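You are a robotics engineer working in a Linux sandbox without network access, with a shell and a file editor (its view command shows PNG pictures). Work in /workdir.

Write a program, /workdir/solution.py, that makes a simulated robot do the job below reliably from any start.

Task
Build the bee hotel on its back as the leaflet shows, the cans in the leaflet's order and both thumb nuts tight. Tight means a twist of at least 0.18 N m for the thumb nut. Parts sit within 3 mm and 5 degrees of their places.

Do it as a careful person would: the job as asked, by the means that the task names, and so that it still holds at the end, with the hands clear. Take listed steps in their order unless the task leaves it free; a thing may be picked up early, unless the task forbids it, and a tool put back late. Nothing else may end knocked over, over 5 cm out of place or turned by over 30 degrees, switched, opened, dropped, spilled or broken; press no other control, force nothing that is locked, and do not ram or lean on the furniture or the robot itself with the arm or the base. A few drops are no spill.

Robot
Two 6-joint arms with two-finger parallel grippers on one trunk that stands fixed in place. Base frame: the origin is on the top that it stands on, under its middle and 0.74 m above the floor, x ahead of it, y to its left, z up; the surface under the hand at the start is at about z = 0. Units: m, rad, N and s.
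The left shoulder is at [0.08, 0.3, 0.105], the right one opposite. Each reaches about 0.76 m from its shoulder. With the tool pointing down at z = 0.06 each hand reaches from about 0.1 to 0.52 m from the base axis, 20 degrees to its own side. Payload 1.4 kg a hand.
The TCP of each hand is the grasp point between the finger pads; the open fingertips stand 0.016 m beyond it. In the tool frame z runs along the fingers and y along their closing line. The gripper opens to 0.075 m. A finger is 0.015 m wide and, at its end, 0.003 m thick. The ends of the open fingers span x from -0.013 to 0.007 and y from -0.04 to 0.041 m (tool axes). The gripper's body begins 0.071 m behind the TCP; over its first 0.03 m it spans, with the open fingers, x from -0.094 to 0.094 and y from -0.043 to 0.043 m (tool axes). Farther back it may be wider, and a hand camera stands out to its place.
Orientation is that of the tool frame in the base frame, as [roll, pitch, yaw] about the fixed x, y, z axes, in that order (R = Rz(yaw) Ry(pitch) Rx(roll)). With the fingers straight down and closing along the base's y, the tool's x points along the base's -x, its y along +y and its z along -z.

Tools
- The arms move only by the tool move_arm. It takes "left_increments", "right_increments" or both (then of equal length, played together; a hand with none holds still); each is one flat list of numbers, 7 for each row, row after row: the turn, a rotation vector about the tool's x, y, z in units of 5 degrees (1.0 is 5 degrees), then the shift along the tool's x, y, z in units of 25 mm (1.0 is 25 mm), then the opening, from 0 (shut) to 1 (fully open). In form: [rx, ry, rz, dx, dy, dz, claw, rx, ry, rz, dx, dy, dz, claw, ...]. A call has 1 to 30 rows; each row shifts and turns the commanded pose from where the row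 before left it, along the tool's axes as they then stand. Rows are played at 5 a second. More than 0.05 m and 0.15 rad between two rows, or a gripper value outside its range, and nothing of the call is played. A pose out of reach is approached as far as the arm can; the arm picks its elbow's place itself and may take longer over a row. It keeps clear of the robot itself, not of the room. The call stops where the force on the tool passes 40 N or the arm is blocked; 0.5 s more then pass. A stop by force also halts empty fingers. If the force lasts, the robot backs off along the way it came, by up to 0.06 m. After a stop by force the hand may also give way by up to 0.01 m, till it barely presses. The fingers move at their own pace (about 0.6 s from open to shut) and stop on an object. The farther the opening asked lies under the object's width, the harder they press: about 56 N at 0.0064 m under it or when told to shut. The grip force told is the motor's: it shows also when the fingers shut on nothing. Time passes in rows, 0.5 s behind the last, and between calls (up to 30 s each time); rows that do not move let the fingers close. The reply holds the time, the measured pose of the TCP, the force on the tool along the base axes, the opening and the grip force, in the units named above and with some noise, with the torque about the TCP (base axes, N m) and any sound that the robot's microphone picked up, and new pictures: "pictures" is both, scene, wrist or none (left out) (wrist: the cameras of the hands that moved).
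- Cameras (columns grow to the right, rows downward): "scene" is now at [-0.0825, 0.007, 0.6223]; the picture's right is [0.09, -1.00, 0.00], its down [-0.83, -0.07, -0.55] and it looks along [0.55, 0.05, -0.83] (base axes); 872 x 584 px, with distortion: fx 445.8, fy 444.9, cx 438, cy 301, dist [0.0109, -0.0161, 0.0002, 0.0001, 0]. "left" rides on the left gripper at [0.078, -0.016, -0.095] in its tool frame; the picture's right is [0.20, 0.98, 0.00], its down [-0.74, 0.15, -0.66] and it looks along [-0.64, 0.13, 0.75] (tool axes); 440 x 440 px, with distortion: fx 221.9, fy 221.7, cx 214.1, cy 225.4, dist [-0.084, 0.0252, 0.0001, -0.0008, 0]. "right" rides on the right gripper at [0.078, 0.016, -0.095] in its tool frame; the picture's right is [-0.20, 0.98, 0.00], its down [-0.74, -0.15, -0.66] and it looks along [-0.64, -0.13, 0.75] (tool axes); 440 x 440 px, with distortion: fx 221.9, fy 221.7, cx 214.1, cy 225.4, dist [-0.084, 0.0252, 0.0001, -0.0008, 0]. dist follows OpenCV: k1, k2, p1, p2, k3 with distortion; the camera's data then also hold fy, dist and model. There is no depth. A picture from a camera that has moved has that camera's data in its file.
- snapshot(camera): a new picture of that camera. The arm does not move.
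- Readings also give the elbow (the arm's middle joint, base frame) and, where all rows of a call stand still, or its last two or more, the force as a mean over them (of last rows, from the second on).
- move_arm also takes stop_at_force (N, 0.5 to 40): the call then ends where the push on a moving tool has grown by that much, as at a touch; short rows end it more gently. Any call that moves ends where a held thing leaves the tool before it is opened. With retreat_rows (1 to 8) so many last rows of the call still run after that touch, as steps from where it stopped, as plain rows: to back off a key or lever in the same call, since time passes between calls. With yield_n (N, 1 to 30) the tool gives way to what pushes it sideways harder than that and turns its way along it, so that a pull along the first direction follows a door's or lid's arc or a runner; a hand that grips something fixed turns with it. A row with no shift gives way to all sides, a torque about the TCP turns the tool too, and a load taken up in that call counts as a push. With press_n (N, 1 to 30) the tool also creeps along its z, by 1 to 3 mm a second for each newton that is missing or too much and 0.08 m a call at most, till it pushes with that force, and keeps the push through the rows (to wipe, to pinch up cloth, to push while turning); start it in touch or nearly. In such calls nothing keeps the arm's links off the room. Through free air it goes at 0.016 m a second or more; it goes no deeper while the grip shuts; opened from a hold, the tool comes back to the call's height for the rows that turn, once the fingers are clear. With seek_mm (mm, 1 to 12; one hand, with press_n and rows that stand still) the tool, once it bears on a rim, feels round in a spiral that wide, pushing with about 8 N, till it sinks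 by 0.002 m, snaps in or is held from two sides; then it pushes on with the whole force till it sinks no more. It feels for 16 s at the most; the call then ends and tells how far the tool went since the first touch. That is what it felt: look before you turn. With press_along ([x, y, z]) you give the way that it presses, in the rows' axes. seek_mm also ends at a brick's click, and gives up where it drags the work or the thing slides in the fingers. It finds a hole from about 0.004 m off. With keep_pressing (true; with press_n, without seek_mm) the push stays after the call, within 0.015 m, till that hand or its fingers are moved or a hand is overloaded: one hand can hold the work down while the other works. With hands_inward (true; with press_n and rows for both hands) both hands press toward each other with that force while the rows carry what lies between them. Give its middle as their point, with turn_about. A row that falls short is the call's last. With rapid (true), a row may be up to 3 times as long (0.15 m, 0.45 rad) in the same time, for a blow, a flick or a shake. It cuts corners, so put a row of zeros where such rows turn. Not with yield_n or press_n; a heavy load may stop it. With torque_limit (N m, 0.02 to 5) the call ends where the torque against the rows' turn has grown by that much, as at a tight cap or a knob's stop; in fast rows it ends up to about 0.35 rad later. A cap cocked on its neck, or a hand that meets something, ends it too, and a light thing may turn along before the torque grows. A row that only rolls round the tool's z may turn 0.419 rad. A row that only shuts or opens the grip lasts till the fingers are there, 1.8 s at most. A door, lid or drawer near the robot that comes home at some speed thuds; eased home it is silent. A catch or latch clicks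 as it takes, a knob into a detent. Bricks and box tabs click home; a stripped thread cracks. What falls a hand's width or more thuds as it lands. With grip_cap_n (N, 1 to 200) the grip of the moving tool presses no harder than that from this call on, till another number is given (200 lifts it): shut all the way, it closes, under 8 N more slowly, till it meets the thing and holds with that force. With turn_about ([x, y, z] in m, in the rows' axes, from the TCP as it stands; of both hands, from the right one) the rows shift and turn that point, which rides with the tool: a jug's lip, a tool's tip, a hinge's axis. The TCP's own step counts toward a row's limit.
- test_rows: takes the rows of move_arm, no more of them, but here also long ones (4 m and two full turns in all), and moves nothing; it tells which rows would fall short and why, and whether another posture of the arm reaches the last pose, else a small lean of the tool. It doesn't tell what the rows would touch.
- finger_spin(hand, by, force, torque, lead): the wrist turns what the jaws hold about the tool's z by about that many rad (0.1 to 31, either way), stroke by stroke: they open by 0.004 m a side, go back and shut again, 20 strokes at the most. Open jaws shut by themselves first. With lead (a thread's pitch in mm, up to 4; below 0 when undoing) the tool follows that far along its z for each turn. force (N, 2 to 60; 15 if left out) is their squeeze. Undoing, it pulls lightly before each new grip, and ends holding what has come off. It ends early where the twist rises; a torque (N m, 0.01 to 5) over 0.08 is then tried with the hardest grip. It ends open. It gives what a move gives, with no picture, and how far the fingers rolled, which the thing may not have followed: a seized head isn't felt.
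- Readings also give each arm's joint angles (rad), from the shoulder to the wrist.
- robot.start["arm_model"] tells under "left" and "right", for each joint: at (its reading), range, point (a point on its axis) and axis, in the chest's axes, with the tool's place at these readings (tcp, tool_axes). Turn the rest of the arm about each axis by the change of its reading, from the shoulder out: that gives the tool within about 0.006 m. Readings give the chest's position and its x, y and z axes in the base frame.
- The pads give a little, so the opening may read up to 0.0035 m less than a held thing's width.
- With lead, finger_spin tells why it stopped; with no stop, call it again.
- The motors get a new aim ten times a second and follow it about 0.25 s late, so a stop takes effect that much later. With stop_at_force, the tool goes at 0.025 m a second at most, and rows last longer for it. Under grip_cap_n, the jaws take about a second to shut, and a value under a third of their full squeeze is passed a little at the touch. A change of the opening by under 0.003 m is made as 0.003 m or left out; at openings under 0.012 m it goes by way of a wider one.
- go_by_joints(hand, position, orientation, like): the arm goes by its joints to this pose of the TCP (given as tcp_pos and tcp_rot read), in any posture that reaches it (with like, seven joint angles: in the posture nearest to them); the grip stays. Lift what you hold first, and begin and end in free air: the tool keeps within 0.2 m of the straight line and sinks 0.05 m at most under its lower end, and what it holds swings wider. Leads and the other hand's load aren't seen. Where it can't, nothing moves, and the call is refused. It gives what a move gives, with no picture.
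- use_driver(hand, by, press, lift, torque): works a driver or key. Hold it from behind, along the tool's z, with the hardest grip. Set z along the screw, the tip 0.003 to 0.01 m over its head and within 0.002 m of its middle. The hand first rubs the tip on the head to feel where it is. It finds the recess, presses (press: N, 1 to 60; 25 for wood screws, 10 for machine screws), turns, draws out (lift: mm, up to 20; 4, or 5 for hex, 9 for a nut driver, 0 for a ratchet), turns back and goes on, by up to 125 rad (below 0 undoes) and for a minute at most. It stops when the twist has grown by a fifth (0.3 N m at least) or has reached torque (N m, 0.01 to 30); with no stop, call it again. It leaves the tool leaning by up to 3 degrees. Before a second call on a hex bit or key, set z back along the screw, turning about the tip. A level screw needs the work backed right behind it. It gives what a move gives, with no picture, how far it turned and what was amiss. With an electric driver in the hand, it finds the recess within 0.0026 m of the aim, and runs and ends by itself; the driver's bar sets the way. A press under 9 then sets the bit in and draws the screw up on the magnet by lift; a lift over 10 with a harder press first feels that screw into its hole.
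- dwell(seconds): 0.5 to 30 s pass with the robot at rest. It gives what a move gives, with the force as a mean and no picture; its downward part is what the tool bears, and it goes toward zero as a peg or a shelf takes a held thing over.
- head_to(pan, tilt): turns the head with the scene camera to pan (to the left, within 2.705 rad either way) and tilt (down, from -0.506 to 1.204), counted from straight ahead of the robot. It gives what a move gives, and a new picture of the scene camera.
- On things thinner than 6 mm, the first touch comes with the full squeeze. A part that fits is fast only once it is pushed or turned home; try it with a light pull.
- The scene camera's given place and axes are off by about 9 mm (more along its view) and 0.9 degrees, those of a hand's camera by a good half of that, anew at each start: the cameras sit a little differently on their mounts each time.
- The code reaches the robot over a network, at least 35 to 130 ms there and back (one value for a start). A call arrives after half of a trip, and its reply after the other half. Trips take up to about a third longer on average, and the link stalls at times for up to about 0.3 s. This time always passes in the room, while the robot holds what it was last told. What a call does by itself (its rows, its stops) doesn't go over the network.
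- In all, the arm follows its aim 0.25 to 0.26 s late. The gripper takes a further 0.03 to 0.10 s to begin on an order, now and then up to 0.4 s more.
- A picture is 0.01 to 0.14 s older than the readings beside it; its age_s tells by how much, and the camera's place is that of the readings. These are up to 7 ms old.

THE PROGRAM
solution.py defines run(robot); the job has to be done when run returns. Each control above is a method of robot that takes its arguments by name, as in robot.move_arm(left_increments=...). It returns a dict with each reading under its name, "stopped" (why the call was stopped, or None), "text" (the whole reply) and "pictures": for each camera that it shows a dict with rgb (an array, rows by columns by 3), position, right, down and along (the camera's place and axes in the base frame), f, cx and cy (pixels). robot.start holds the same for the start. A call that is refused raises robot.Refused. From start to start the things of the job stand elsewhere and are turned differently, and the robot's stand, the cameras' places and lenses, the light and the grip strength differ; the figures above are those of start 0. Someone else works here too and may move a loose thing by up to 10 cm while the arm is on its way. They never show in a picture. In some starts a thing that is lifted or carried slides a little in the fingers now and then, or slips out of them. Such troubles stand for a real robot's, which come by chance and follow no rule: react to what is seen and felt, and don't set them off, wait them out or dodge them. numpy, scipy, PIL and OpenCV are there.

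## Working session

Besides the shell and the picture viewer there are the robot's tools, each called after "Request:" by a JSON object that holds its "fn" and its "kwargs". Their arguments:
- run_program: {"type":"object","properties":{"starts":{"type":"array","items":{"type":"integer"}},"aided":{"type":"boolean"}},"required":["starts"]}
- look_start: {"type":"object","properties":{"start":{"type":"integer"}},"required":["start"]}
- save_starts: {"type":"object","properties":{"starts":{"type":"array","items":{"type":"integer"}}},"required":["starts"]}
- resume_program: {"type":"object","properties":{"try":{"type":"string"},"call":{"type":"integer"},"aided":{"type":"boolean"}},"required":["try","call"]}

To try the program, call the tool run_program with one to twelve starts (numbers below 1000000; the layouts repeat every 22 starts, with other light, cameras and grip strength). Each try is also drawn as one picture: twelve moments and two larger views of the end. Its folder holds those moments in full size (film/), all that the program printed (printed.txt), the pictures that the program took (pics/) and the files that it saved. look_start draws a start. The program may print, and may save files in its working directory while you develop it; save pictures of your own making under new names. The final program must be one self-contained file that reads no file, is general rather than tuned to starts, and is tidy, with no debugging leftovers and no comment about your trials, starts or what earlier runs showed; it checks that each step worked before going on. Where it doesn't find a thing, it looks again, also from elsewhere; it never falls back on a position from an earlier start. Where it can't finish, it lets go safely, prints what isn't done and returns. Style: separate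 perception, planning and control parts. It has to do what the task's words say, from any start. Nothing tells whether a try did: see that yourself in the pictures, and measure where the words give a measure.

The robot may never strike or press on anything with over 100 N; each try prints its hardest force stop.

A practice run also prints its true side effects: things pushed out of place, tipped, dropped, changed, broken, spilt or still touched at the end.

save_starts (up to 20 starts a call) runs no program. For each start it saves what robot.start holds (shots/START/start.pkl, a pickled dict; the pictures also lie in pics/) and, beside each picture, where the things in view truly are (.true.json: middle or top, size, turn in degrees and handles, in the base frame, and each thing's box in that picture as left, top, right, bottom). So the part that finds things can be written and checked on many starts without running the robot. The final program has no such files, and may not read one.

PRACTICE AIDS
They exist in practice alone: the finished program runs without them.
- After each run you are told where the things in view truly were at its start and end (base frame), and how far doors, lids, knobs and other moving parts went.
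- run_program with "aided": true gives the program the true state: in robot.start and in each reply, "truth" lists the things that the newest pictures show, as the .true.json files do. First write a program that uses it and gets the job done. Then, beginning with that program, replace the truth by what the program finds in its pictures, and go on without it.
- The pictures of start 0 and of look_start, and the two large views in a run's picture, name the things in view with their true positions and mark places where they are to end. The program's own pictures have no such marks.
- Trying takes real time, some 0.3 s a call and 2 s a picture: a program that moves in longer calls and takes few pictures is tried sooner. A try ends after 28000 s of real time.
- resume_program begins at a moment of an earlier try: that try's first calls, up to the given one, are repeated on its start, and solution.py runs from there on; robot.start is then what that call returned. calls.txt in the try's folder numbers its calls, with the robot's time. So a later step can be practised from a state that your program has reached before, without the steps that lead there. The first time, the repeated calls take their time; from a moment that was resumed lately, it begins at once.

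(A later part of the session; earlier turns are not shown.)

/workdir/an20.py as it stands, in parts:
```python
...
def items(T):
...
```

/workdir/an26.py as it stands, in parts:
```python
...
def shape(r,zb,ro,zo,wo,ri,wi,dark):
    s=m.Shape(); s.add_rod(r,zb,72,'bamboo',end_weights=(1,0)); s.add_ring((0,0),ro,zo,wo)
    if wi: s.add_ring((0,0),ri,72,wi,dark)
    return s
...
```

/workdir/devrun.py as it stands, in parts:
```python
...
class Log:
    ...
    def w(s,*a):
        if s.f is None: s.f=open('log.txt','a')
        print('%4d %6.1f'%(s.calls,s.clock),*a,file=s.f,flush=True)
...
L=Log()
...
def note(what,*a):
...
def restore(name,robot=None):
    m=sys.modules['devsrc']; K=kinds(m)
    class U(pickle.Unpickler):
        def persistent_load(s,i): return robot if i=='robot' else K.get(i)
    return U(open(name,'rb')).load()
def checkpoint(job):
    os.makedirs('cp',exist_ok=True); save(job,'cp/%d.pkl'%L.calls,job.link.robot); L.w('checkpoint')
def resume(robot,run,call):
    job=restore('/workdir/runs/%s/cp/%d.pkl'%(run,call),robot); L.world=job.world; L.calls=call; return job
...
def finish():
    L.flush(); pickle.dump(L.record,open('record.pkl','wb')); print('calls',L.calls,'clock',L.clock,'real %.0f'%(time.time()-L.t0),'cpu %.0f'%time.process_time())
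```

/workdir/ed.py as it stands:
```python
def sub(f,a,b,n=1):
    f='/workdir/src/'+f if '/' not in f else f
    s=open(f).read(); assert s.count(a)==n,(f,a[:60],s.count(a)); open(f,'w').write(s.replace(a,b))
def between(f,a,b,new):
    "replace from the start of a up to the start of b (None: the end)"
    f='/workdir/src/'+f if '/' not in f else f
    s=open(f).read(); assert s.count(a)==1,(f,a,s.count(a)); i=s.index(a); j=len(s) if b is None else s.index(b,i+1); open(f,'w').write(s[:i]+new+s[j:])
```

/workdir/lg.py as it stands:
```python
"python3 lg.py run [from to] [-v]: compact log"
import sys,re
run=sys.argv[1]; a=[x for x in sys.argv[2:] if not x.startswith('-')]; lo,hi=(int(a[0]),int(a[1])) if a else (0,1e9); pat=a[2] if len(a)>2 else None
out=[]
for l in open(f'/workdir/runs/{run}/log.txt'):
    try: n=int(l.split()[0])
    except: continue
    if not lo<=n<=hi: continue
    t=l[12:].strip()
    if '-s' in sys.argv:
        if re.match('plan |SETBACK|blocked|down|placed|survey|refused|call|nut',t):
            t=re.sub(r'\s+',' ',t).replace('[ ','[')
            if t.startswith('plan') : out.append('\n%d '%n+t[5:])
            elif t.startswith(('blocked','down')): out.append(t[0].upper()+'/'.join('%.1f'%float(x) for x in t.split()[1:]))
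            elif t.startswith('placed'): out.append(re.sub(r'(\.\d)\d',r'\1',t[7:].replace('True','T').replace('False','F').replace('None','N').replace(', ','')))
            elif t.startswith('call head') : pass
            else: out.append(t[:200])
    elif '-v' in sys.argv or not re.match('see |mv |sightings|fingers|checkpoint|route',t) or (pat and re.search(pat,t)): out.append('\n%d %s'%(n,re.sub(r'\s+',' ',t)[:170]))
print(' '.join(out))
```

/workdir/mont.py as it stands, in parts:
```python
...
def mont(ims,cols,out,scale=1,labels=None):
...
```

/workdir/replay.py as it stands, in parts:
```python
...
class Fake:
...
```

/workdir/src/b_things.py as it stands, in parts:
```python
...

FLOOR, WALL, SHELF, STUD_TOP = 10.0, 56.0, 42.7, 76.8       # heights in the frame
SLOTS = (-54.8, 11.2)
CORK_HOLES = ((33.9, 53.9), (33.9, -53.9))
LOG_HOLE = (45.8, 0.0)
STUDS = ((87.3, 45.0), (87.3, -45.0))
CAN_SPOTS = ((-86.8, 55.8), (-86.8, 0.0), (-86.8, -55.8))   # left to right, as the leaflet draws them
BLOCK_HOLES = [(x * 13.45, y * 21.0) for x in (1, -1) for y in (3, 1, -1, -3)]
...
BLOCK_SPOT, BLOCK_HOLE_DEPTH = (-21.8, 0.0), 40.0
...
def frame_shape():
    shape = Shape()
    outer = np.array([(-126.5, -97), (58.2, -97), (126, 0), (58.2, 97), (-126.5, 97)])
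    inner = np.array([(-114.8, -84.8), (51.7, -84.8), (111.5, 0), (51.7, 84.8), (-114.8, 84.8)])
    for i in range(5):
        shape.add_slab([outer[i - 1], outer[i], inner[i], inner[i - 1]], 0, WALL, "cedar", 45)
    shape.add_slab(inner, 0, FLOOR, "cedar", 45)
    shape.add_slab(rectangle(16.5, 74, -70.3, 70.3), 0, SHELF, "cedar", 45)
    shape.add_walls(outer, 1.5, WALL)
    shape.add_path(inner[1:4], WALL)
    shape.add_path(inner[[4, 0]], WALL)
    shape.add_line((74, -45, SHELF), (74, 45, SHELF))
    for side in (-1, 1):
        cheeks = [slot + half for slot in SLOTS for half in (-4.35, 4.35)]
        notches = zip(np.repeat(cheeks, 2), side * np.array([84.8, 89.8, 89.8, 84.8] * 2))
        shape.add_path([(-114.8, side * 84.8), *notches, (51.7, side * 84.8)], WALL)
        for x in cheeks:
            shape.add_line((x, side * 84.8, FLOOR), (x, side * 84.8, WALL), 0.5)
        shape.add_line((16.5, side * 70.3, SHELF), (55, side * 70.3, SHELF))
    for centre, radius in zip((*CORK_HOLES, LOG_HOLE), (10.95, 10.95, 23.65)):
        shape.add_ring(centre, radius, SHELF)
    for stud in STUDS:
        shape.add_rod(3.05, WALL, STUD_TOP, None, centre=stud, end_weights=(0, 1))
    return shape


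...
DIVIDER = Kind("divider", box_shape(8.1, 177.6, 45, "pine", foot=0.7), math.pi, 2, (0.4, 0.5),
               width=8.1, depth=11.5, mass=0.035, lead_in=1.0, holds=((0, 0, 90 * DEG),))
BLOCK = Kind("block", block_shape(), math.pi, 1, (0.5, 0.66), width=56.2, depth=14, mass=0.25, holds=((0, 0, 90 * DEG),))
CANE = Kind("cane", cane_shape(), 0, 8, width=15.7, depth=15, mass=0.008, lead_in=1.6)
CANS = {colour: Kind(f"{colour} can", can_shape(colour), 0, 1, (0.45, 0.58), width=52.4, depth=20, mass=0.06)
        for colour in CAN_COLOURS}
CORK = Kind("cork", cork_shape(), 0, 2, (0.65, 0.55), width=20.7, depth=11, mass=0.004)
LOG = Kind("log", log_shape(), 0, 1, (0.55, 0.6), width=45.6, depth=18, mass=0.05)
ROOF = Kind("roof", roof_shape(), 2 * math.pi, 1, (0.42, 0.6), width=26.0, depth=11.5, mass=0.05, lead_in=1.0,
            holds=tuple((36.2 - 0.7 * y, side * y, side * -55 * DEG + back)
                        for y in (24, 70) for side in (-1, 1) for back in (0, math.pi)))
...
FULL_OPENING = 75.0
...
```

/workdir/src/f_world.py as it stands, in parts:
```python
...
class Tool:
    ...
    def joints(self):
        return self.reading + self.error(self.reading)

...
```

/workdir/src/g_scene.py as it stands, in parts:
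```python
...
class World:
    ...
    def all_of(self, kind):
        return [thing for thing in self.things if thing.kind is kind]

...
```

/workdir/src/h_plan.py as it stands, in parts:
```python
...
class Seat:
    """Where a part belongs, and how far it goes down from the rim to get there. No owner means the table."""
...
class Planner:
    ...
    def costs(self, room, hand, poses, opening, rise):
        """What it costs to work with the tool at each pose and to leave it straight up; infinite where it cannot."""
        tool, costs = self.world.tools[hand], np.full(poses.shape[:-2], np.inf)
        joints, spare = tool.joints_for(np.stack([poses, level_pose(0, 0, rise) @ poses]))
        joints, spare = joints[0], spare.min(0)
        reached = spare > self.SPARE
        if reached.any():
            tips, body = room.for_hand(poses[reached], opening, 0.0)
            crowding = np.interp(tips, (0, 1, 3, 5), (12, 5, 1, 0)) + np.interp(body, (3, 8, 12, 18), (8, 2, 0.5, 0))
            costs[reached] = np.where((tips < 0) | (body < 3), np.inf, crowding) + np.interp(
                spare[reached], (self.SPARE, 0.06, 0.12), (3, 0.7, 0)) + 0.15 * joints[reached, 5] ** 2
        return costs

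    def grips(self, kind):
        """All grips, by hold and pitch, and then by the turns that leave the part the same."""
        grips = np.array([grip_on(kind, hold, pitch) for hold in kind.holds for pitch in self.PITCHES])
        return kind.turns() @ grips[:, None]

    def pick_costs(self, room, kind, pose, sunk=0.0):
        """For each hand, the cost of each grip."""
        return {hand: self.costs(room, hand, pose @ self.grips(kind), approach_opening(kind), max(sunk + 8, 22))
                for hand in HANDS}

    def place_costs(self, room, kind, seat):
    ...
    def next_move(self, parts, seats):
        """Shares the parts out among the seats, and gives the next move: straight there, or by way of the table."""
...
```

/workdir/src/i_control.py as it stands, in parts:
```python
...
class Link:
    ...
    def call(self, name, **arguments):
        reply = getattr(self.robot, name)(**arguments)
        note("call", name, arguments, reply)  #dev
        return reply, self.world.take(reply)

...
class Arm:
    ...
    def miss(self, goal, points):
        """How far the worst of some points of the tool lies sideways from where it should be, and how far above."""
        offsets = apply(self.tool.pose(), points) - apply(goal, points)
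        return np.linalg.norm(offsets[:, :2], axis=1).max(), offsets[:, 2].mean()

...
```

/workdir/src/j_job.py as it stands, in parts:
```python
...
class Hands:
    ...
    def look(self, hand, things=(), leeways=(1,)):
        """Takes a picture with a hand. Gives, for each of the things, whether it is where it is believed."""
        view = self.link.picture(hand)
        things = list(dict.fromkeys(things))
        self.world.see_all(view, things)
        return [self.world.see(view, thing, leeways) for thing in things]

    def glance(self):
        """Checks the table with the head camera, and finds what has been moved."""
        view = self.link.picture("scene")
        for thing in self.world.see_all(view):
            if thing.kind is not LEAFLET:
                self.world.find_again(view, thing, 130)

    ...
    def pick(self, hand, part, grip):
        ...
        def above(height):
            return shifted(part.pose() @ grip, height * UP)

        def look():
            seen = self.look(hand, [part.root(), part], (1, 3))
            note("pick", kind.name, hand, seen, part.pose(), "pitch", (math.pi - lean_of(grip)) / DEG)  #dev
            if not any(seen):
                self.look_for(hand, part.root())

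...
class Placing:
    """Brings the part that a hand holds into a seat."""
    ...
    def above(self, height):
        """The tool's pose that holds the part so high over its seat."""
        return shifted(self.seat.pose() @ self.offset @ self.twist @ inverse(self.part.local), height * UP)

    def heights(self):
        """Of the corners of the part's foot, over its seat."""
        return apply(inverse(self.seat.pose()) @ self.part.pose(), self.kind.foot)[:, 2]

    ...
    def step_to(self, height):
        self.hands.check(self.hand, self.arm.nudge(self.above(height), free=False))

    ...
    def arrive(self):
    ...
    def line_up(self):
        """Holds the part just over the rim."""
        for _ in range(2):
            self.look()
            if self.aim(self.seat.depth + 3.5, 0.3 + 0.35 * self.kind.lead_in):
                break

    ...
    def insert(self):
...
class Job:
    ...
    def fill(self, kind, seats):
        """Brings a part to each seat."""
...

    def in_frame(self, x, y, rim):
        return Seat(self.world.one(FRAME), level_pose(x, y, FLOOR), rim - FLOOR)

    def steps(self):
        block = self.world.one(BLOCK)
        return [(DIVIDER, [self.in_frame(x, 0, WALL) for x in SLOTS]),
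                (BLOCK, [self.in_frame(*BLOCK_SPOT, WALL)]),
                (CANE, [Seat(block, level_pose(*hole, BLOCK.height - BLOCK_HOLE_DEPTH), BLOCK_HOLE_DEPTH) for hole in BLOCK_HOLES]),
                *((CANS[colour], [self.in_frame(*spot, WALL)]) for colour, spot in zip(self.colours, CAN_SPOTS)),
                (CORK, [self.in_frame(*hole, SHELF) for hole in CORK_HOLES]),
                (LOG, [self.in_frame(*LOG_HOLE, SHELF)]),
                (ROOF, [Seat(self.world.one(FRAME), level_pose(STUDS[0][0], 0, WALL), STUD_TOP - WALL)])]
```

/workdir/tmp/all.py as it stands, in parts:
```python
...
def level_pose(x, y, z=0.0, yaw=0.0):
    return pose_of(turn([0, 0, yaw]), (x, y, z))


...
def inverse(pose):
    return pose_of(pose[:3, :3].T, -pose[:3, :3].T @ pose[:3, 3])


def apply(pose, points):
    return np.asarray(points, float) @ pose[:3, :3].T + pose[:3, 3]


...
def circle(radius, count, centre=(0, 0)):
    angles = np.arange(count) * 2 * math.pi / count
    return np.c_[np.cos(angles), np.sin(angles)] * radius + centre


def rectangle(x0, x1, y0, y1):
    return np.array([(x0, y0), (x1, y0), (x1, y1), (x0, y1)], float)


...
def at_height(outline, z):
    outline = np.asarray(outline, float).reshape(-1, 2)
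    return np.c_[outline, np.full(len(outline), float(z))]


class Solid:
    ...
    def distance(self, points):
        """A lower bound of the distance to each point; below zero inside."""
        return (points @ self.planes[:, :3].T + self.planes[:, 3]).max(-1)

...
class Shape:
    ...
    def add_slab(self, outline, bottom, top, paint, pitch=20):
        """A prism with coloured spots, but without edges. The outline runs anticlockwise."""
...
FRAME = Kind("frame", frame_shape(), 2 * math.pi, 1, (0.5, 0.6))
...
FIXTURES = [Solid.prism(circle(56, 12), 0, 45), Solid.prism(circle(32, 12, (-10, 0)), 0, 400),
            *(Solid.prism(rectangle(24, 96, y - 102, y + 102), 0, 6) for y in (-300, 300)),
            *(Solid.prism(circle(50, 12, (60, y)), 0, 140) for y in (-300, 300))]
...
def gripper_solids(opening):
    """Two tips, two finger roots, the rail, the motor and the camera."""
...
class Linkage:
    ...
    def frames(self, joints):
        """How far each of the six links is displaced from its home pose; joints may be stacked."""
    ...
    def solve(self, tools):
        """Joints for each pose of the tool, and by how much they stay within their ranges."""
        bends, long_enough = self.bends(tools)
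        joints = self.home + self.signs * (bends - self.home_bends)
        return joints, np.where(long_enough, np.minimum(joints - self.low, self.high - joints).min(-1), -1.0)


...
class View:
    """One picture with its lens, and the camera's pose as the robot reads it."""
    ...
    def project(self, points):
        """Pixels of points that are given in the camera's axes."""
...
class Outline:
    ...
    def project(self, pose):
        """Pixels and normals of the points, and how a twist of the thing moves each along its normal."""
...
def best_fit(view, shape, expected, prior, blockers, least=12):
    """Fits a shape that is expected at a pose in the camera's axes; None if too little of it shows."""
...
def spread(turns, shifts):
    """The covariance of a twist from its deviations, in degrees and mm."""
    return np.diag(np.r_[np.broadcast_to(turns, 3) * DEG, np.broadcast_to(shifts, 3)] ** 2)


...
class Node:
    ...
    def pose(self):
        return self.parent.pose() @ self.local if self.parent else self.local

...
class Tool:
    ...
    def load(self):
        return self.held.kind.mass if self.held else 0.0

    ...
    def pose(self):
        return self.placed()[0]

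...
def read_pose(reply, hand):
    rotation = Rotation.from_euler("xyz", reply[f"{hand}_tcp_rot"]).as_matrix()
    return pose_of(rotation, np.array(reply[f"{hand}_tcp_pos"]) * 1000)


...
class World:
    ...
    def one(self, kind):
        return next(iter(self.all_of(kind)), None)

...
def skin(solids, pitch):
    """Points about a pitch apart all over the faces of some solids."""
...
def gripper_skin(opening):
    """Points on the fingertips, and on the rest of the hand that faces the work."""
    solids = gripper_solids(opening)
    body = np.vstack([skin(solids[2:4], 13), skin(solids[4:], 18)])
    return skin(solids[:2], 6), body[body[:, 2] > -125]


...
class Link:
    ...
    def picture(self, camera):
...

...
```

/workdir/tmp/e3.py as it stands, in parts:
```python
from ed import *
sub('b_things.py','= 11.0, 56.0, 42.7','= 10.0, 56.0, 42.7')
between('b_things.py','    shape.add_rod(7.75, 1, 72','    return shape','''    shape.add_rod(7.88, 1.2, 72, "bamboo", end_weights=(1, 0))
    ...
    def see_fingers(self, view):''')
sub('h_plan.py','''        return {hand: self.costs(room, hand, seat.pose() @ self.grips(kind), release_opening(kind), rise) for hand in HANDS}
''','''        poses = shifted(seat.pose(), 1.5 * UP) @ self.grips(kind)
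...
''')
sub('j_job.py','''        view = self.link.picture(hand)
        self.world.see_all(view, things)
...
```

View /workdir/tmp/a.png

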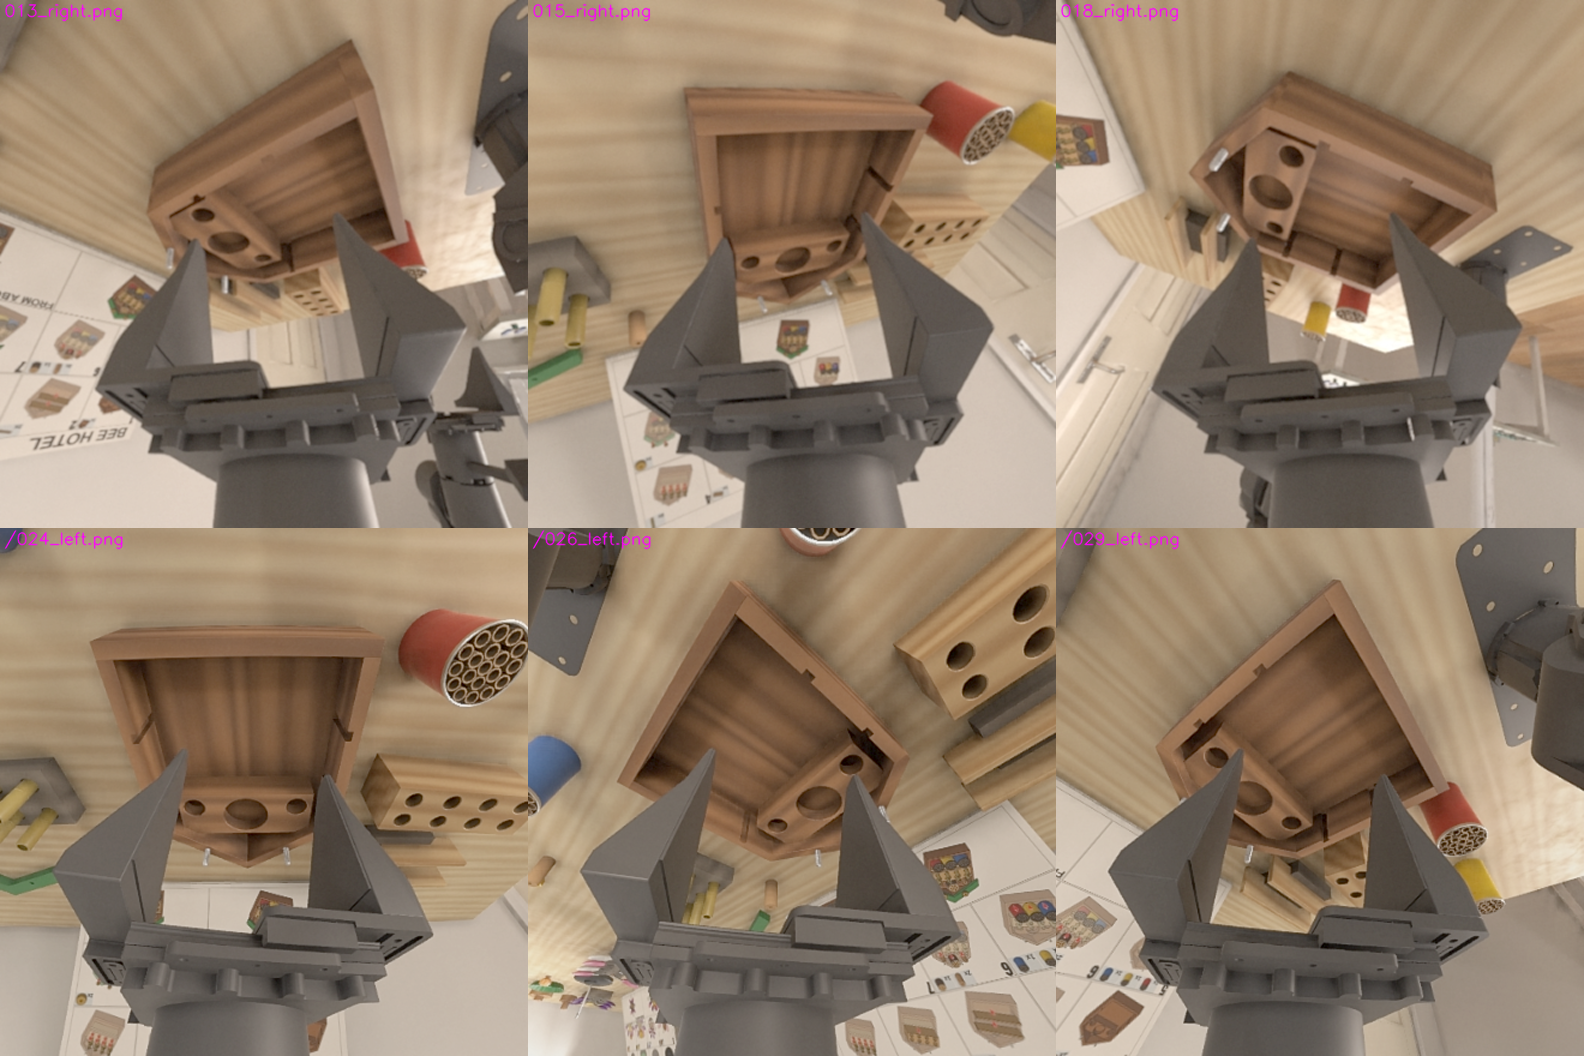

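```bash
cd /workdir && cat replay.py && cat mont.py
```

```text
"event-level replay: the perception of a recorded run is redone offline with the present src"
import sys,glob,os,json,pickle; sys.path.insert(0,'/workdir')
import numpy as np, cv2, devrun
def picture(f):
    j=json.load(open(f[:-4]+'.json')); j['rgb']=np.ascontiguousarray(cv2.imread(f)[:,:,::-1]); return j
class End(BaseException): pass
class Fake:
    class Refused(Exception): pass
    def __init__(s,run,call,stop=1e9):
        s.rec=pickle.load(open(f'/workdir/runs/{run}/record.pkl','rb')); s.n=call; s.stop=stop
        fs=[f for f in sorted(glob.glob(f'/workdir/runs/{run}/pics/*.png'),key=lambda f:(int(os.path.basename(f).split('_')[0]),f)) if not os.path.basename(f).startswith('000')]
        s.pics=dict(zip([i for i,r in enumerate(s.rec) if r[0] in('snapshot','head_to')],fs))
    def reply(s,i):
        name,args,r=s.rec[i]; r=dict(r)
        if i in s.pics: r['pictures']={args.get('camera','scene'):picture(s.pics[i])}
        return r
    def __getattr__(s,name):
        def f(**a):
            if s.n>=min(len(s.rec),s.stop) or s.rec[s.n][0]!=name: raise End((s.n,name))
            s.n+=1; return s.reply(s.n-1)
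        return f
def zoom(m,view,items,centre,half=45,s=6):
    x0,y0=(np.array(centre)-half).astype(int); x0=int(np.clip(x0,0,view.size[0]-2*half)); y0=int(np.clip(y0,0,view.size[1]-2*half))
    im=cv2.resize((255*(view.rgb[y0:y0+2*half,x0:x0+2*half,::-1]/255.)**.7).astype(np.uint8),None,fx=s,fy=s,interpolation=cv2.INTER_CUBIC)
    for shape,pose,bl,col in items:
        o=m.Outline(view,shape,pose,bl)
        for p in view.project(m.apply(pose,o.points)): cv2.circle(im,tuple(np.round(((p-(x0,y0)+.5)*s-.5)*16).astype(int).tolist()),22,col,-1,cv2.LINE_AA,4)
    return im
def rerun(run,hook,stop=1e9):
    "replays a whole run with its own code; hook(m,job,robot,what,*a) sees every note"
    os.chdir('/workdir/tmp'); open('log.txt','w').close(); m=devrun.load(f'/workdir/runs/{run}/all.py')
    call=min(int(f[:-4]) for f in os.listdir(f'/workdir/runs/{run}/cp'))
    rb=Fake(run,call,stop); job=devrun.resume(rb,run,call); m.note=lambda *a: hook(m,job,rb,*a); m.print=lambda *a:None
    try:
        for kind,seats in job.steps(): job.fill(kind,seats)
    except (End,m.Stuck) as e: print(run,'ended',rb.n,e)
    return m,job
import sys,cv2,numpy as np
def mont(ims,cols,out,scale=1,labels=None):
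    r=[]
    for i,im in enumerate(ims):
        if isinstance(im,str):
            lab=im.split('/')[-1][:-4]; im=cv2.imread(im)
        else: lab=labels[i] if labels else str(i)
        if scale!=1: im=cv2.resize(im,None,fx=scale,fy=scale,interpolation=cv2.INTER_CUBIC if scale>1 else cv2.INTER_AREA)
        im=im.copy(); cv2.putText(im,lab,(4,16),0,0.55,(255,0,255),1,cv2.LINE_AA); r.append(im)
    h=max(i.shape[0] for i in r);w=max(i.shape[1] for i in r)
    r=[cv2.copyMakeBorder(i,0,h-i.shape[0],0,w-i.shape[1],0) for i in r]
    while len(r)%cols: r.append(r[0]*0)
    cv2.imwrite(out,np.vstack([np.hstack(r[i:i+cols]) for i in range(0,len(r),cols)]))
if __name__=='__main__': mont(sys.argv[4:],int(sys.argv[2]),sys.argv[1],float(sys.argv[3]))
```

```bash
cd /workdir && cat > an30.py <<'E'
import replay,devrun,cv2,numpy as np,os
from mont import mont
os.chdir('/workdir/tmp'); m=devrun.load('/workdir/runs/015_start6/all.py')
rb=replay.Fake('015_start6',0); rb.start=None
import pickle,json
job=devrun.restore('/workdir/runs/015_start6/cp/23.pkl',rb); devrun.L.world=job.world
ims=[]
for n in ('018_right','024_left','026_left','029_left'):
    cam=n.split('_')[1]; v=m.View(cam,replay.picture('/workdir/runs/015_start6/pics/%s.png'%n))
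    exp=m.inverse(v.read_pose)@job.world.one(m.FRAME).pose()
    fit=m.best_fit(v,m.FRAME.shape,exp,m.spread(3,12),[]); print(fit.score)
    c=v.project(m.apply(fit.pose,(40,0,40))); half=48; s=8
    x0,y0=(c-half).astype(int)
    base=cv2.resize((255*np.clip(v.rgb[y0:y0+2*half,x0:x0+2*half,::-1]/150.,0,1)**.6).astype(np.uint8),None,fx=s,fy=s,interpolation=cv2.INTER_CUBIC)
    im=base.copy()
    for z,col in((42.7,(0,255,0)),(26.7,(0,0,255)),(10,(255,0,0))):
        for cen,r in zip((*m.CORK_HOLES,m.LOG_HOLE),(10.95,10.95,23.65)):
            for p in v.project(m.apply(fit.pose,m.at_height(m.circle(r,24,cen),z))): cv2.circle(im,tuple(np.round(((p-(x0,y0)+.5)*s-.5)).astype(int).tolist()),2,col,-1)
    ims.append(im)
mont(ims,2,'/workdir/tmp/a.png',0.9)
E
python3 an30.py
```

```text
0.7458182456437982
0.667520873827474
0.6748017497873808
0.7059220355905634
```

View /workdir/tmp/a.png

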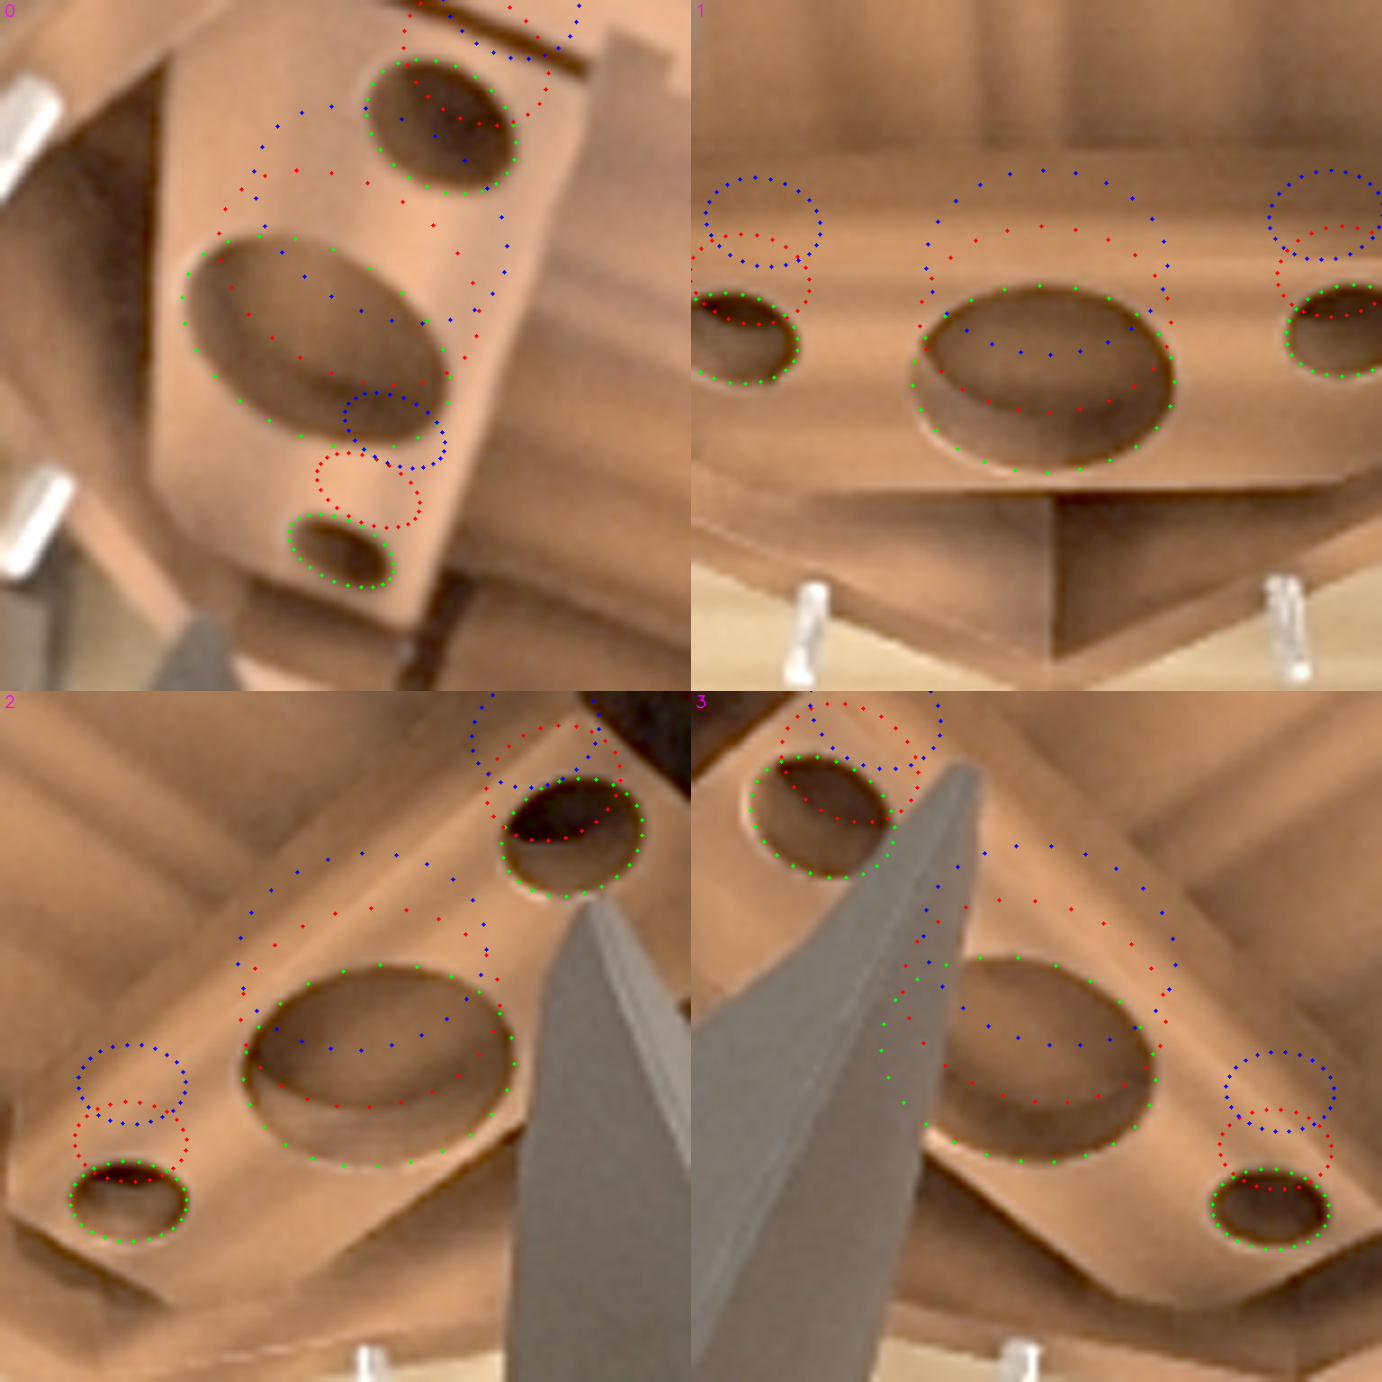

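```bash
cd /workdir && cat > an31.py <<'E'
import replay,devrun,cv2,numpy as np,os,pickle
os.chdir('/workdir/tmp'); m=devrun.load('/workdir/runs/015_start7/all.py')
rec=pickle.load(open('/workdir/runs/015_start7/record.pkl','rb'))
rb=replay.Fake('015_start7',0)
job=devrun.restore('/workdir/runs/015_start7/cp/440.pkl',rb)
tool=job.world.tools['left']; print(tool.linkage.pivots, tool.linkage.base)
for i in range(441,452):
    n,a,r=rec[i]
    if 'left_tcp_pos' in r:
        P=m.read_pose(r,'left'); print(i,n,P[:3,3],'x',P[:3,0],'z',P[:3,2],r['left_joint angles'],[v for k,v in r.items() if 'reach' in k])
        tips,body=m.gripper_skin(64); B=m.apply(P,np.vstack([s.corners for s in m.gripper_solids(64)[4:]]))
        fr=tool.linkage.frames(tool.linkage.solve(P)[0])
        print('    ',[ '%.0f'%s.distance(m.apply(m.inverse(fr[l])@P,m.skin(m.gripper_solids(64),10))).min() for l,s in job.world.links['left'][:4]], '%.0f'%m.FIXTURES[-1].distance(m.apply(P,m.skin(m.gripper_solids(64),10))).min(), '%.0f'%m.FIXTURES[3].distance(m.apply(P,m.skin(m.gripper_solids(64),10))).min())
E
python3 an31.py; ls runs/015_start7/film
```

```text
[[ 60.1 300.1  63.9]
 [ 80.1 299.9 104.8]
 [190.8 299.1 344.5]
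 [442.6 297.2 360.4]
 [481.6 296.9 286.2]
 [441.8 297.  251.1]] [ 60.1 300.1   0. ]
441 move_arm [285.9 209.9 118. ] x [-0.7   0.67 -0.23] z [ 0.15 -0.18 -0.97] [0.368, -0.148, 0.0, 1.974, 1.108, 1.456, -0.389] []
     ['77', '66', '125', '12'] 67 147
442 move_arm [149.7 359.6 116.8] x [-0.84 -0.51  0.21] z [-0.16 -0.13 -0.98] [-0.59, -0.272, 0.0, 2.15, 1.475, 1.559, -0.044] []
     ['37', '5', '64', '18'] 53 93
444 go_by_joints [150.6 359.5  97.9] x [-0.84 -0.5   0.21] z [-0.17 -0.12 -0.98] [-0.579, -0.26, 0.0, 2.217, 1.396, 1.562, -0.04] []
     ['35', '0', '76', '20'] 43 75
446 move_arm [150.1 359.9  81.7] x [-0.84 -0.51  0.21] z [-0.17 -0.12 -0.98] [-0.585, -0.246, 0.0, 2.272, 1.33, 1.562, -0.04] ["row 3 (row 3: the arm would meet the robot's body; short by 0.007 m and 0.0 rad)"]
     ['23', '-4', '86', '18'] 27 58
447 move_arm [150.  359.8  80.9] x [-0.84 -0.51  0.21] z [-0.17 -0.12 -0.98] [-0.585, -0.246, 0.0, 2.276, 1.326, 1.562, -0.04] ["row 1 (row 1: the arm would meet the robot's body; short by 0.012 m and 0.0 rad)"]
     ['23', '-5', '87', '18'] 26 58
448 move_arm [149.9 359.8  80.9] x [-0.84 -0.51  0.21] z [-0.17 -0.12 -0.98] [-0.585, -0.246, 0.0, 2.276, 1.326, 1.562, -0.04] ["row 1 (row 1: the arm would meet the robot's body; short by 0.017 m and 0.017 rad)"]
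     ['23', '-5', '87', '18'] 26 58
449 move_arm [149.9 359.8  80.9] x [-0.84 -0.51  0.21] z [-0.17 -0.12 -0.98] [-0.585, -0.246, 0.0, 2.276, 1.326, 1.562, -0.04] ["row 1 (row 1: the arm would meet the robot's body; short by 0.016 m and 0.017 rad)"]
     ['23', '-5', '87', '18'] 26 58
450 move_arm [150.7 360.1 111.5] x [-0.84 -0.5   0.22] z [-0.18 -0.13 -0.98] [-0.583, -0.258, 0.0, 2.162, 1.456, 1.56, -0.04] []
     ['39', '4', '67', '18'] 54 88
00_0s.png
01_31s.png
02_68s.png
03_101s.png
04_134s.png
05_207s.png
06_264s.png
07_366s.png
08_403s.png
09_456s.png
10_497s.png
11_526s.png
```

```bash
cd /workdir && cat > tmp/e1.py <<'E'
from ed import *
sub('b_things.py','FLOOR, WALL, SHELF, STUD_TOP = 10.0, 56.0, 42.7, 76.8       # heights in the frame','FLOOR, POCKET, SHELF, WALL, STUD_TOP = 10.0, 26.7, 42.7, 56.0, 76.8     # heights in the frame')
sub('b_things.py','''    shape.add_slab(rectangle(16.5, 74, -70.3, 70.3), 0, SHELF, "cedar", 45)''','''    shape.add_slab(rectangle(16.5, 74, -70.3, 70.3), 0, SHELF, "cedar", 45)''')
sub('j_job.py','''    def in_frame(self, x, y, rim):
        return Seat(self.world.one(FRAME), level_pose(x, y, FLOOR), rim - FLOOR)
''','''    def in_frame(self, x, y, floor=FLOOR, rim=WALL):
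        return Seat(self.world.one(FRAME), level_pose(x, y, floor), rim - floor)
''')
between('j_job.py','        return [(DIVIDER, [self.in_frame',None,'''        return [(DIVIDER, [self.in_frame(x, 0) for x in SLOTS]),
                (BLOCK, [self.in_frame(*BLOCK_SPOT)]),
                (CANE, [Seat(block, level_pose(*hole, BLOCK.height - BLOCK_HOLE_DEPTH), BLOCK_HOLE_DEPTH) for hole in BLOCK_HOLES]),
                *((CANS[colour], [self.in_frame(*spot)]) for colour, spot in zip(self.colours, CAN_SPOTS)),
                (CORK, [self.in_frame(*hole, POCKET, SHELF) for hole in CORK_HOLES]),
                (LOG, [self.in_frame(*LOG_HOLE, POCKET, SHELF)]),
                (ROOF, [self.in_frame(STUDS[0][0], 0, WALL, STUD_TOP)])]
''')
sub('h_plan.py','''                spare[reached], (self.SPARE, 0.06, 0.12), (3, 0.7, 0)) + 0.15 * joints[reached, 5] ** 2
        return costs
''','''                spare[reached], (self.SPARE, 0.06, 0.12), (3, 0.7, 0)) + 0.15 * joints[reached, 5] ** 2
            costs[reached] += self.folding(hand, joints[reached])
        return costs

    def folding(self, hand, joints):
        """What it costs to bring the gripper so close to its own upper arm."""
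        linkage, (_, upper_arm) = self.world.tools[hand].linkage, self.world.links[hand][1]
        frames = linkage.frames(joints)
        tools = np.linalg.inv(frames[:, 1]) @ frames[:, 5] @ linkage.tool
        corners = np.vstack([solid.corners for solid in gripper_solids(FULL_OPENING)[4:]])
        gaps = upper_arm.distance(corners @ tools[:, :3, :3].transpose(0, 2, 1) + tools[:, None, :3, 3]).min(1)
        return np.where(gaps < 3, np.inf, np.interp(gaps, (3, 12, 25), (8, 2, 0)))
''')
E
PYTHONPATH=. python3 tmp/e1.py
cat > solution.py <<'E'
import sys; sys.path.insert(0,'/workdir')
import devrun, traceback, pickle
from devrun import note,L,ps,np
def run(robot):
    m=devrun.load()
    try:
        job=devrun.resume(robot,'015_start6',404)
        for kind,seats in job.steps()[6:]: job.fill(kind,seats)
        devrun.checkpoint(job)
    except Exception: print(traceback.format_exc(-2,False)[-500:])
    devrun.finish()
E
ls runs/015_start6/cp runs/015_start1/cp; sed -n 403,406p runs/015_start6/calls.txt | cut -c1-150
```

```text
runs/015_start1/cp:
1038.pkl
168.pkl
204.pkl
22.pkl
340.pkl
369.pkl
399.pkl
431.pkl
476.pkl
504.pkl
531.pkl
558.pkl
587.pkl
613.pkl
641.pkl
671.pkl
700.pkl
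732.pkl

runs/015_start6/cp:
105.pkl
133.pkl
161.pkl
188.pkl
214.pkl
23.pkl
241.pkl
268.pkl
293.pkl
319.pkl
347.pkl
375.pkl
404.pkl
49.pkl
77.pkl
403 486.3 s move_arm
404 486.4 s snapshot
405 486.6 s snapshot
406 488.2 s move_arm
```

Request:
{"fn": "resume_program", "kwargs": {"try": "015_start6", "call": 404}}

```text
start 6: the program ran to its end; ended at 615 s after 122 calls; force stops 0; side effects: none; picture: runs/016_start6/film.png
truly, at the start (base frame, m): bee hotel frame middle [0.298, 0.262, 0.039], turned -90.0 degrees; divider board middle [0.427, 0.468, 0.031], turned -93.0 degrees; divider board middle [0.479, 0.466, 0.031], turned -93.0 degrees; cane block middle [0.326, 0.489, 0.031], turned -95.0 degrees; bamboo cane middle [0.312, 0.027, 0.042], turned -88.0 degrees; bamboo cane middle [0.354, 0.029, 0.042], turned -88.0 degrees; bamboo cane middle [0.314, -0.017, 0.042], turned -88.0 degrees; bamboo cane middle [0.356, -0.015, 0.042], turned -88.0 degrees; bamboo cane middle [0.316, -0.061, 0.042], turned -88.0 degrees; bamboo cane middle [0.358, -0.059, 0.042], turned -88.0 degrees; bamboo cane middle [0.318, -0.105, 0.042], turned -88.0 degrees; bamboo cane middle [0.36, -0.103, 0.042], turned -88.0 degrees; nesting can middle [0.099, 0.096, 0.036], turned -177.0 degrees; nesting can middle [0.195, 0.607, 0.036], turned -20.0 degrees; nesting can middle [0.183, 0.423, 0.036], turned -116.0 degrees; drilled log middle [0.231, -0.06, 0.027], turned -122.0 degrees
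truly, at the end (base frame, m): bee hotel frame middle [0.298, 0.263, 0.039], turned -90.0 degrees; divider board middle [0.309, 0.264, 0.033], turned 90.0 degrees; divider board middle [0.243, 0.263, 0.033], turned -90.0 degrees; cane block middle [0.275, 0.262, 0.041], turned 90.0 degrees; bamboo cane middle [0.288, 0.242, 0.068], turned -30.0 degrees; bamboo cane middle [0.289, 0.2, 0.068], turned -75.0 degrees; bamboo cane middle [0.289, 0.325, 0.068], turned -30.0 degrees; bamboo cane middle [0.262, 0.325, 0.068], turned -45.0 degrees; bamboo cane middle [0.288, 0.284, 0.068], turned -30.0 degrees; bamboo cane middle [0.261, 0.283, 0.068], turned -30.0 degrees; bamboo cane middle [0.261, 0.2, 0.068], turned -30.0 degrees; bamboo cane middle [0.261, 0.241, 0.068], turned -45.0 degrees; nesting can middle [0.211, 0.317, 0.046], turned 34.0 degrees; nesting can middle [0.211, 0.263, 0.046], turned -139.0 degrees; nesting can middle [0.212, 0.208, 0.046], turned 64.0 degrees; drilled log middle [0.344, 0.262, 0.053], turned -77.0 degrees
calls 526 clock 615.3 real 483 cpu 9
```

```bash
cd /workdir; python3 lg.py 016_start6 -s | cut -c1-420; tail -3 runs/016_start6/log.txt | cut -c1-200; ls runs/016_start6/cp
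```

```text
405 cork left 0.09 direct D0.9/0.9 [TT] [-0.0 -0.0 -0.0 0.1 0.9 0.7] 
429 cork left 0.09 direct D-0.5/-0.5 [TT] [-0. 0.2 0.0 0.4 0.0 -0.4] 
456 log left 2.00 direct D-0.4/-0.4 [TT] [1.3 0.8 0.0 0.2 -0.2 -2.5 ] 
481 roof right 4.11 direct B0.1/3.5 D-1.0/0.7 [TT] [-0.2 -0.2 0.2 -0.3 0.2 0.4]
 526  615.3    see right roof 0.75 s5 n144 [-0.71 0.14 0.15 | -0.9 -0.2 -3.0]
 526  615.3 placed [True, True] [-0.2  -0.27  0.22 -0.35  0.29  0.43]
 526  615.3 checkpoint
404.pkl
428.pkl
455.pkl
480.pkl
526.pkl
```

View /workdir/runs/016_start6/film.png

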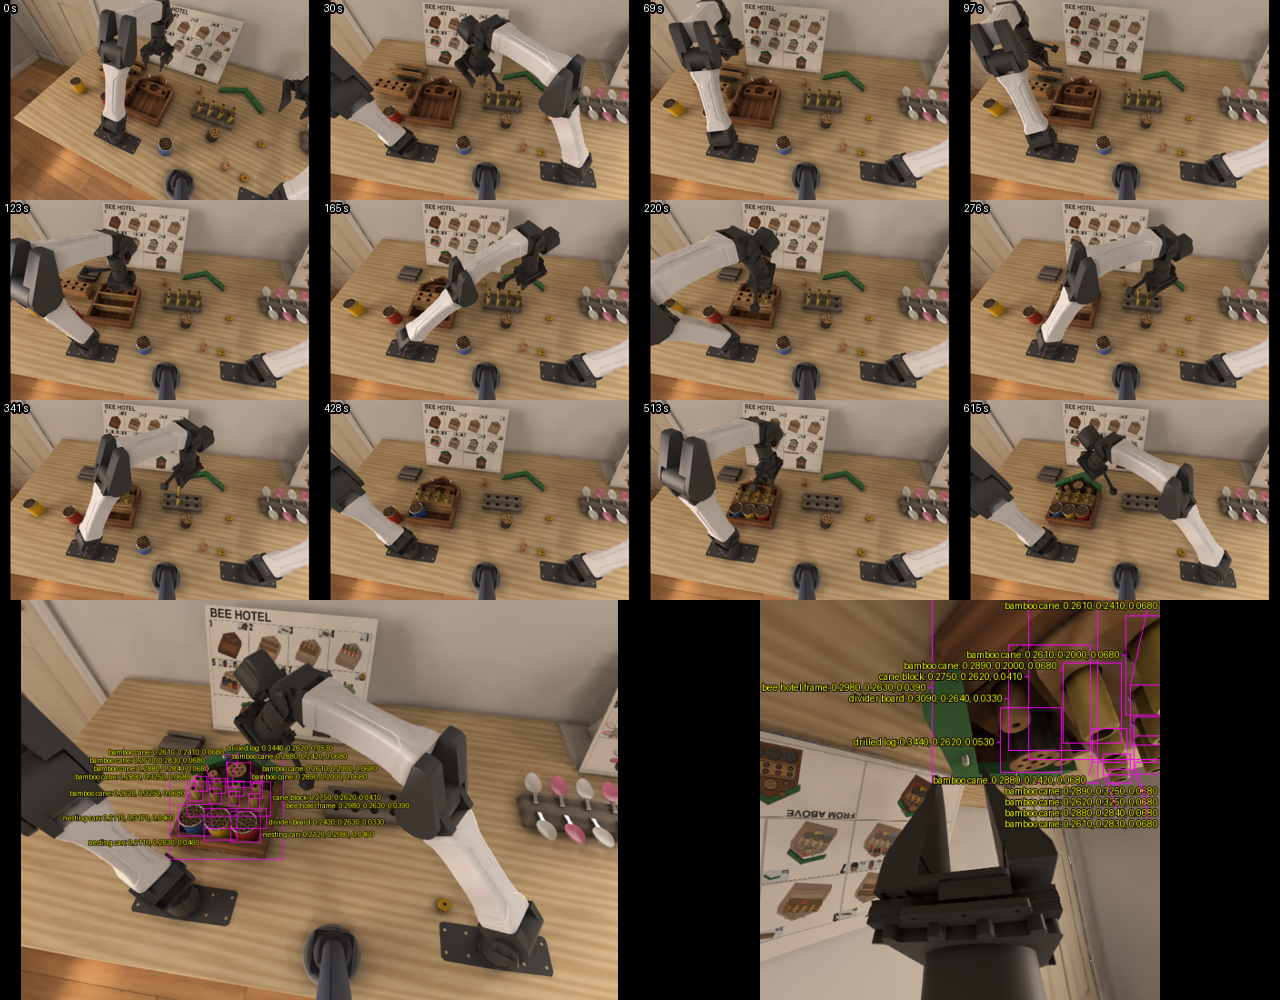

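```bash
cd /workdir && sed -i 's/FLOOR, POCKET, SHELF, WALL, STUD_TOP = 10.0, 26.7, 42.7, 56.0, 76.8/FLOOR, POCKET, SHELF, WALL, STUD_TOP = 10.0, 26.3, 42.5, 56.0, 76.8/' src/b_things.py && cat > solution.py <<'E'
import sys; sys.path.insert(0,'/workdir')
import devrun, traceback, pickle
from devrun import note,L,ps,np
def run(robot):
    m=devrun.load()
    try:
        job=devrun.resume(robot,'016_start6',526); H=job.hands; w=job.world
        m.Planner.PITCHES=np.array([0.0])
        seat=job.in_frame(*m.STUDS[1],m.WALL+m.ROOF_THICKNESS,m.STUD_TOP)
        while True:
            H.glance(); mv=job.planner.next_move(w.all_of(m.NUT),[seat]); note('plan',mv.hand,mv.cost,bool(mv.seat.owner))
            H.pick(mv.hand,mv.part,mv.grip)
            P=m.Placing(H,mv.hand,mv.seat)
            if mv.seat.owner: break
            P.run()
        P.arrive(); P.line_up(); devrun.checkpoint(job); hand=mv.hand
        for h in (7,5.5,4,2.5,1):
            P.step_to(h); note('nut h',h,P.heights().min(),L.last[hand+'_contact_force'],P.arm.miss(P.above(0),m.apply(P.part.local,P.kind.foot))[0])
            if P.arm.touching: break
        P.look(); note('nut seen',P.heights().min())
        for i in range(5):
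            r=job.link.call('finger_spin',hand=hand,by=4.0 if i==0 else 20.0,force=15,torque=0.28,lead=1.0)[0]
            print(r['text'][-420:]); job.link.picture(hand); note('nut spin',P.heights().min())
            if 'tight' in r['text'] or 'torque' in (r['stopped'] or ''): break
    except Exception: print(traceback.format_exc(-2,False)[-500:])
    devrun.finish()
E
```

```text
(no output)
```

Request:
{"fn": "resume_program", "kwargs": {"try": "016_start6", "call": 526}}

```text
start 6: the program ran to its end; ended at 633 s after 8 calls; force stops 0; side effects: none; picture: runs/017_start6/film.png
truly, at the start (base frame, m): bee hotel frame middle [0.298, 0.262, 0.039], turned -90.0 degrees; divider board middle [0.427, 0.468, 0.031], turned -93.0 degrees; divider board middle [0.479, 0.466, 0.031], turned -93.0 degrees; cane block middle [0.326, 0.489, 0.031], turned -95.0 degrees; bamboo cane middle [0.312, 0.027, 0.042], turned -88.0 degrees; bamboo cane middle [0.354, 0.029, 0.042], turned -88.0 degrees; bamboo cane middle [0.314, -0.017, 0.042], turned -88.0 degrees; bamboo cane middle [0.356, -0.015, 0.042], turned -88.0 degrees; bamboo cane middle [0.316, -0.061, 0.042], turned -88.0 degrees; bamboo cane middle [0.358, -0.059, 0.042], turned -88.0 degrees; bamboo cane middle [0.318, -0.105, 0.042], turned -88.0 degrees; bamboo cane middle [0.36, -0.103, 0.042], turned -88.0 degrees; nesting can middle [0.099, 0.096, 0.036], turned -177.0 degrees; nesting can middle [0.195, 0.607, 0.036], turned -20.0 degrees; nesting can middle [0.183, 0.423, 0.036], turned -116.0 degrees; drilled log middle [0.231, -0.06, 0.027], turned -122.0 degrees
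truly, at the end (base frame, m): bee hotel frame middle [0.298, 0.262, 0.039], turned -90.0 degrees; divider board middle [0.243, 0.263, 0.033], turned -90.0 degrees; cane block middle [0.275, 0.262, 0.041], turned 90.0 degrees; bamboo cane middle [0.288, 0.242, 0.068], turned -30.0 degrees; bamboo cane middle [0.289, 0.2, 0.068], turned -75.0 degrees; bamboo cane middle [0.289, 0.325, 0.068], turned -30.0 degrees; bamboo cane middle [0.262, 0.325, 0.068], turned -45.0 degrees; bamboo cane middle [0.288, 0.284, 0.068], turned -30.0 degrees; bamboo cane middle [0.261, 0.283, 0.068], turned -30.0 degrees; bamboo cane middle [0.261, 0.2, 0.068], turned -30.0 degrees; bamboo cane middle [0.261, 0.241, 0.068], turned -45.0 degrees; nesting can middle [0.211, 0.317, 0.046], turned 34.0 degrees; nesting can middle [0.211, 0.263, 0.046], turned -139.0 degrees; nesting can middle [0.212, 0.208, 0.046], turned 64.0 degrees; drilled log middle [0.343, 0.263, 0.053], turned -77.0 degrees; drilled cork middle [0.332, 0.317, 0.049], turned 94.0 degrees
Traceback (most recent call last):
  File "/workdir/runs/017_start6/all.py", line 1867, in look
    self.look_for(hand, part.root())
    ~~~~~~~~~~~~~^^^^^^^^^^^^^^^^^^^
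  File "/workdir/runs/017_start6/all.py", line 1853, in look_for
    raise Setback(f"the {thing.kind.name} has moved")
devsrc.Setback: the thumb nut has moved

calls 534 clock 632.6 real 91 cpu 2
```

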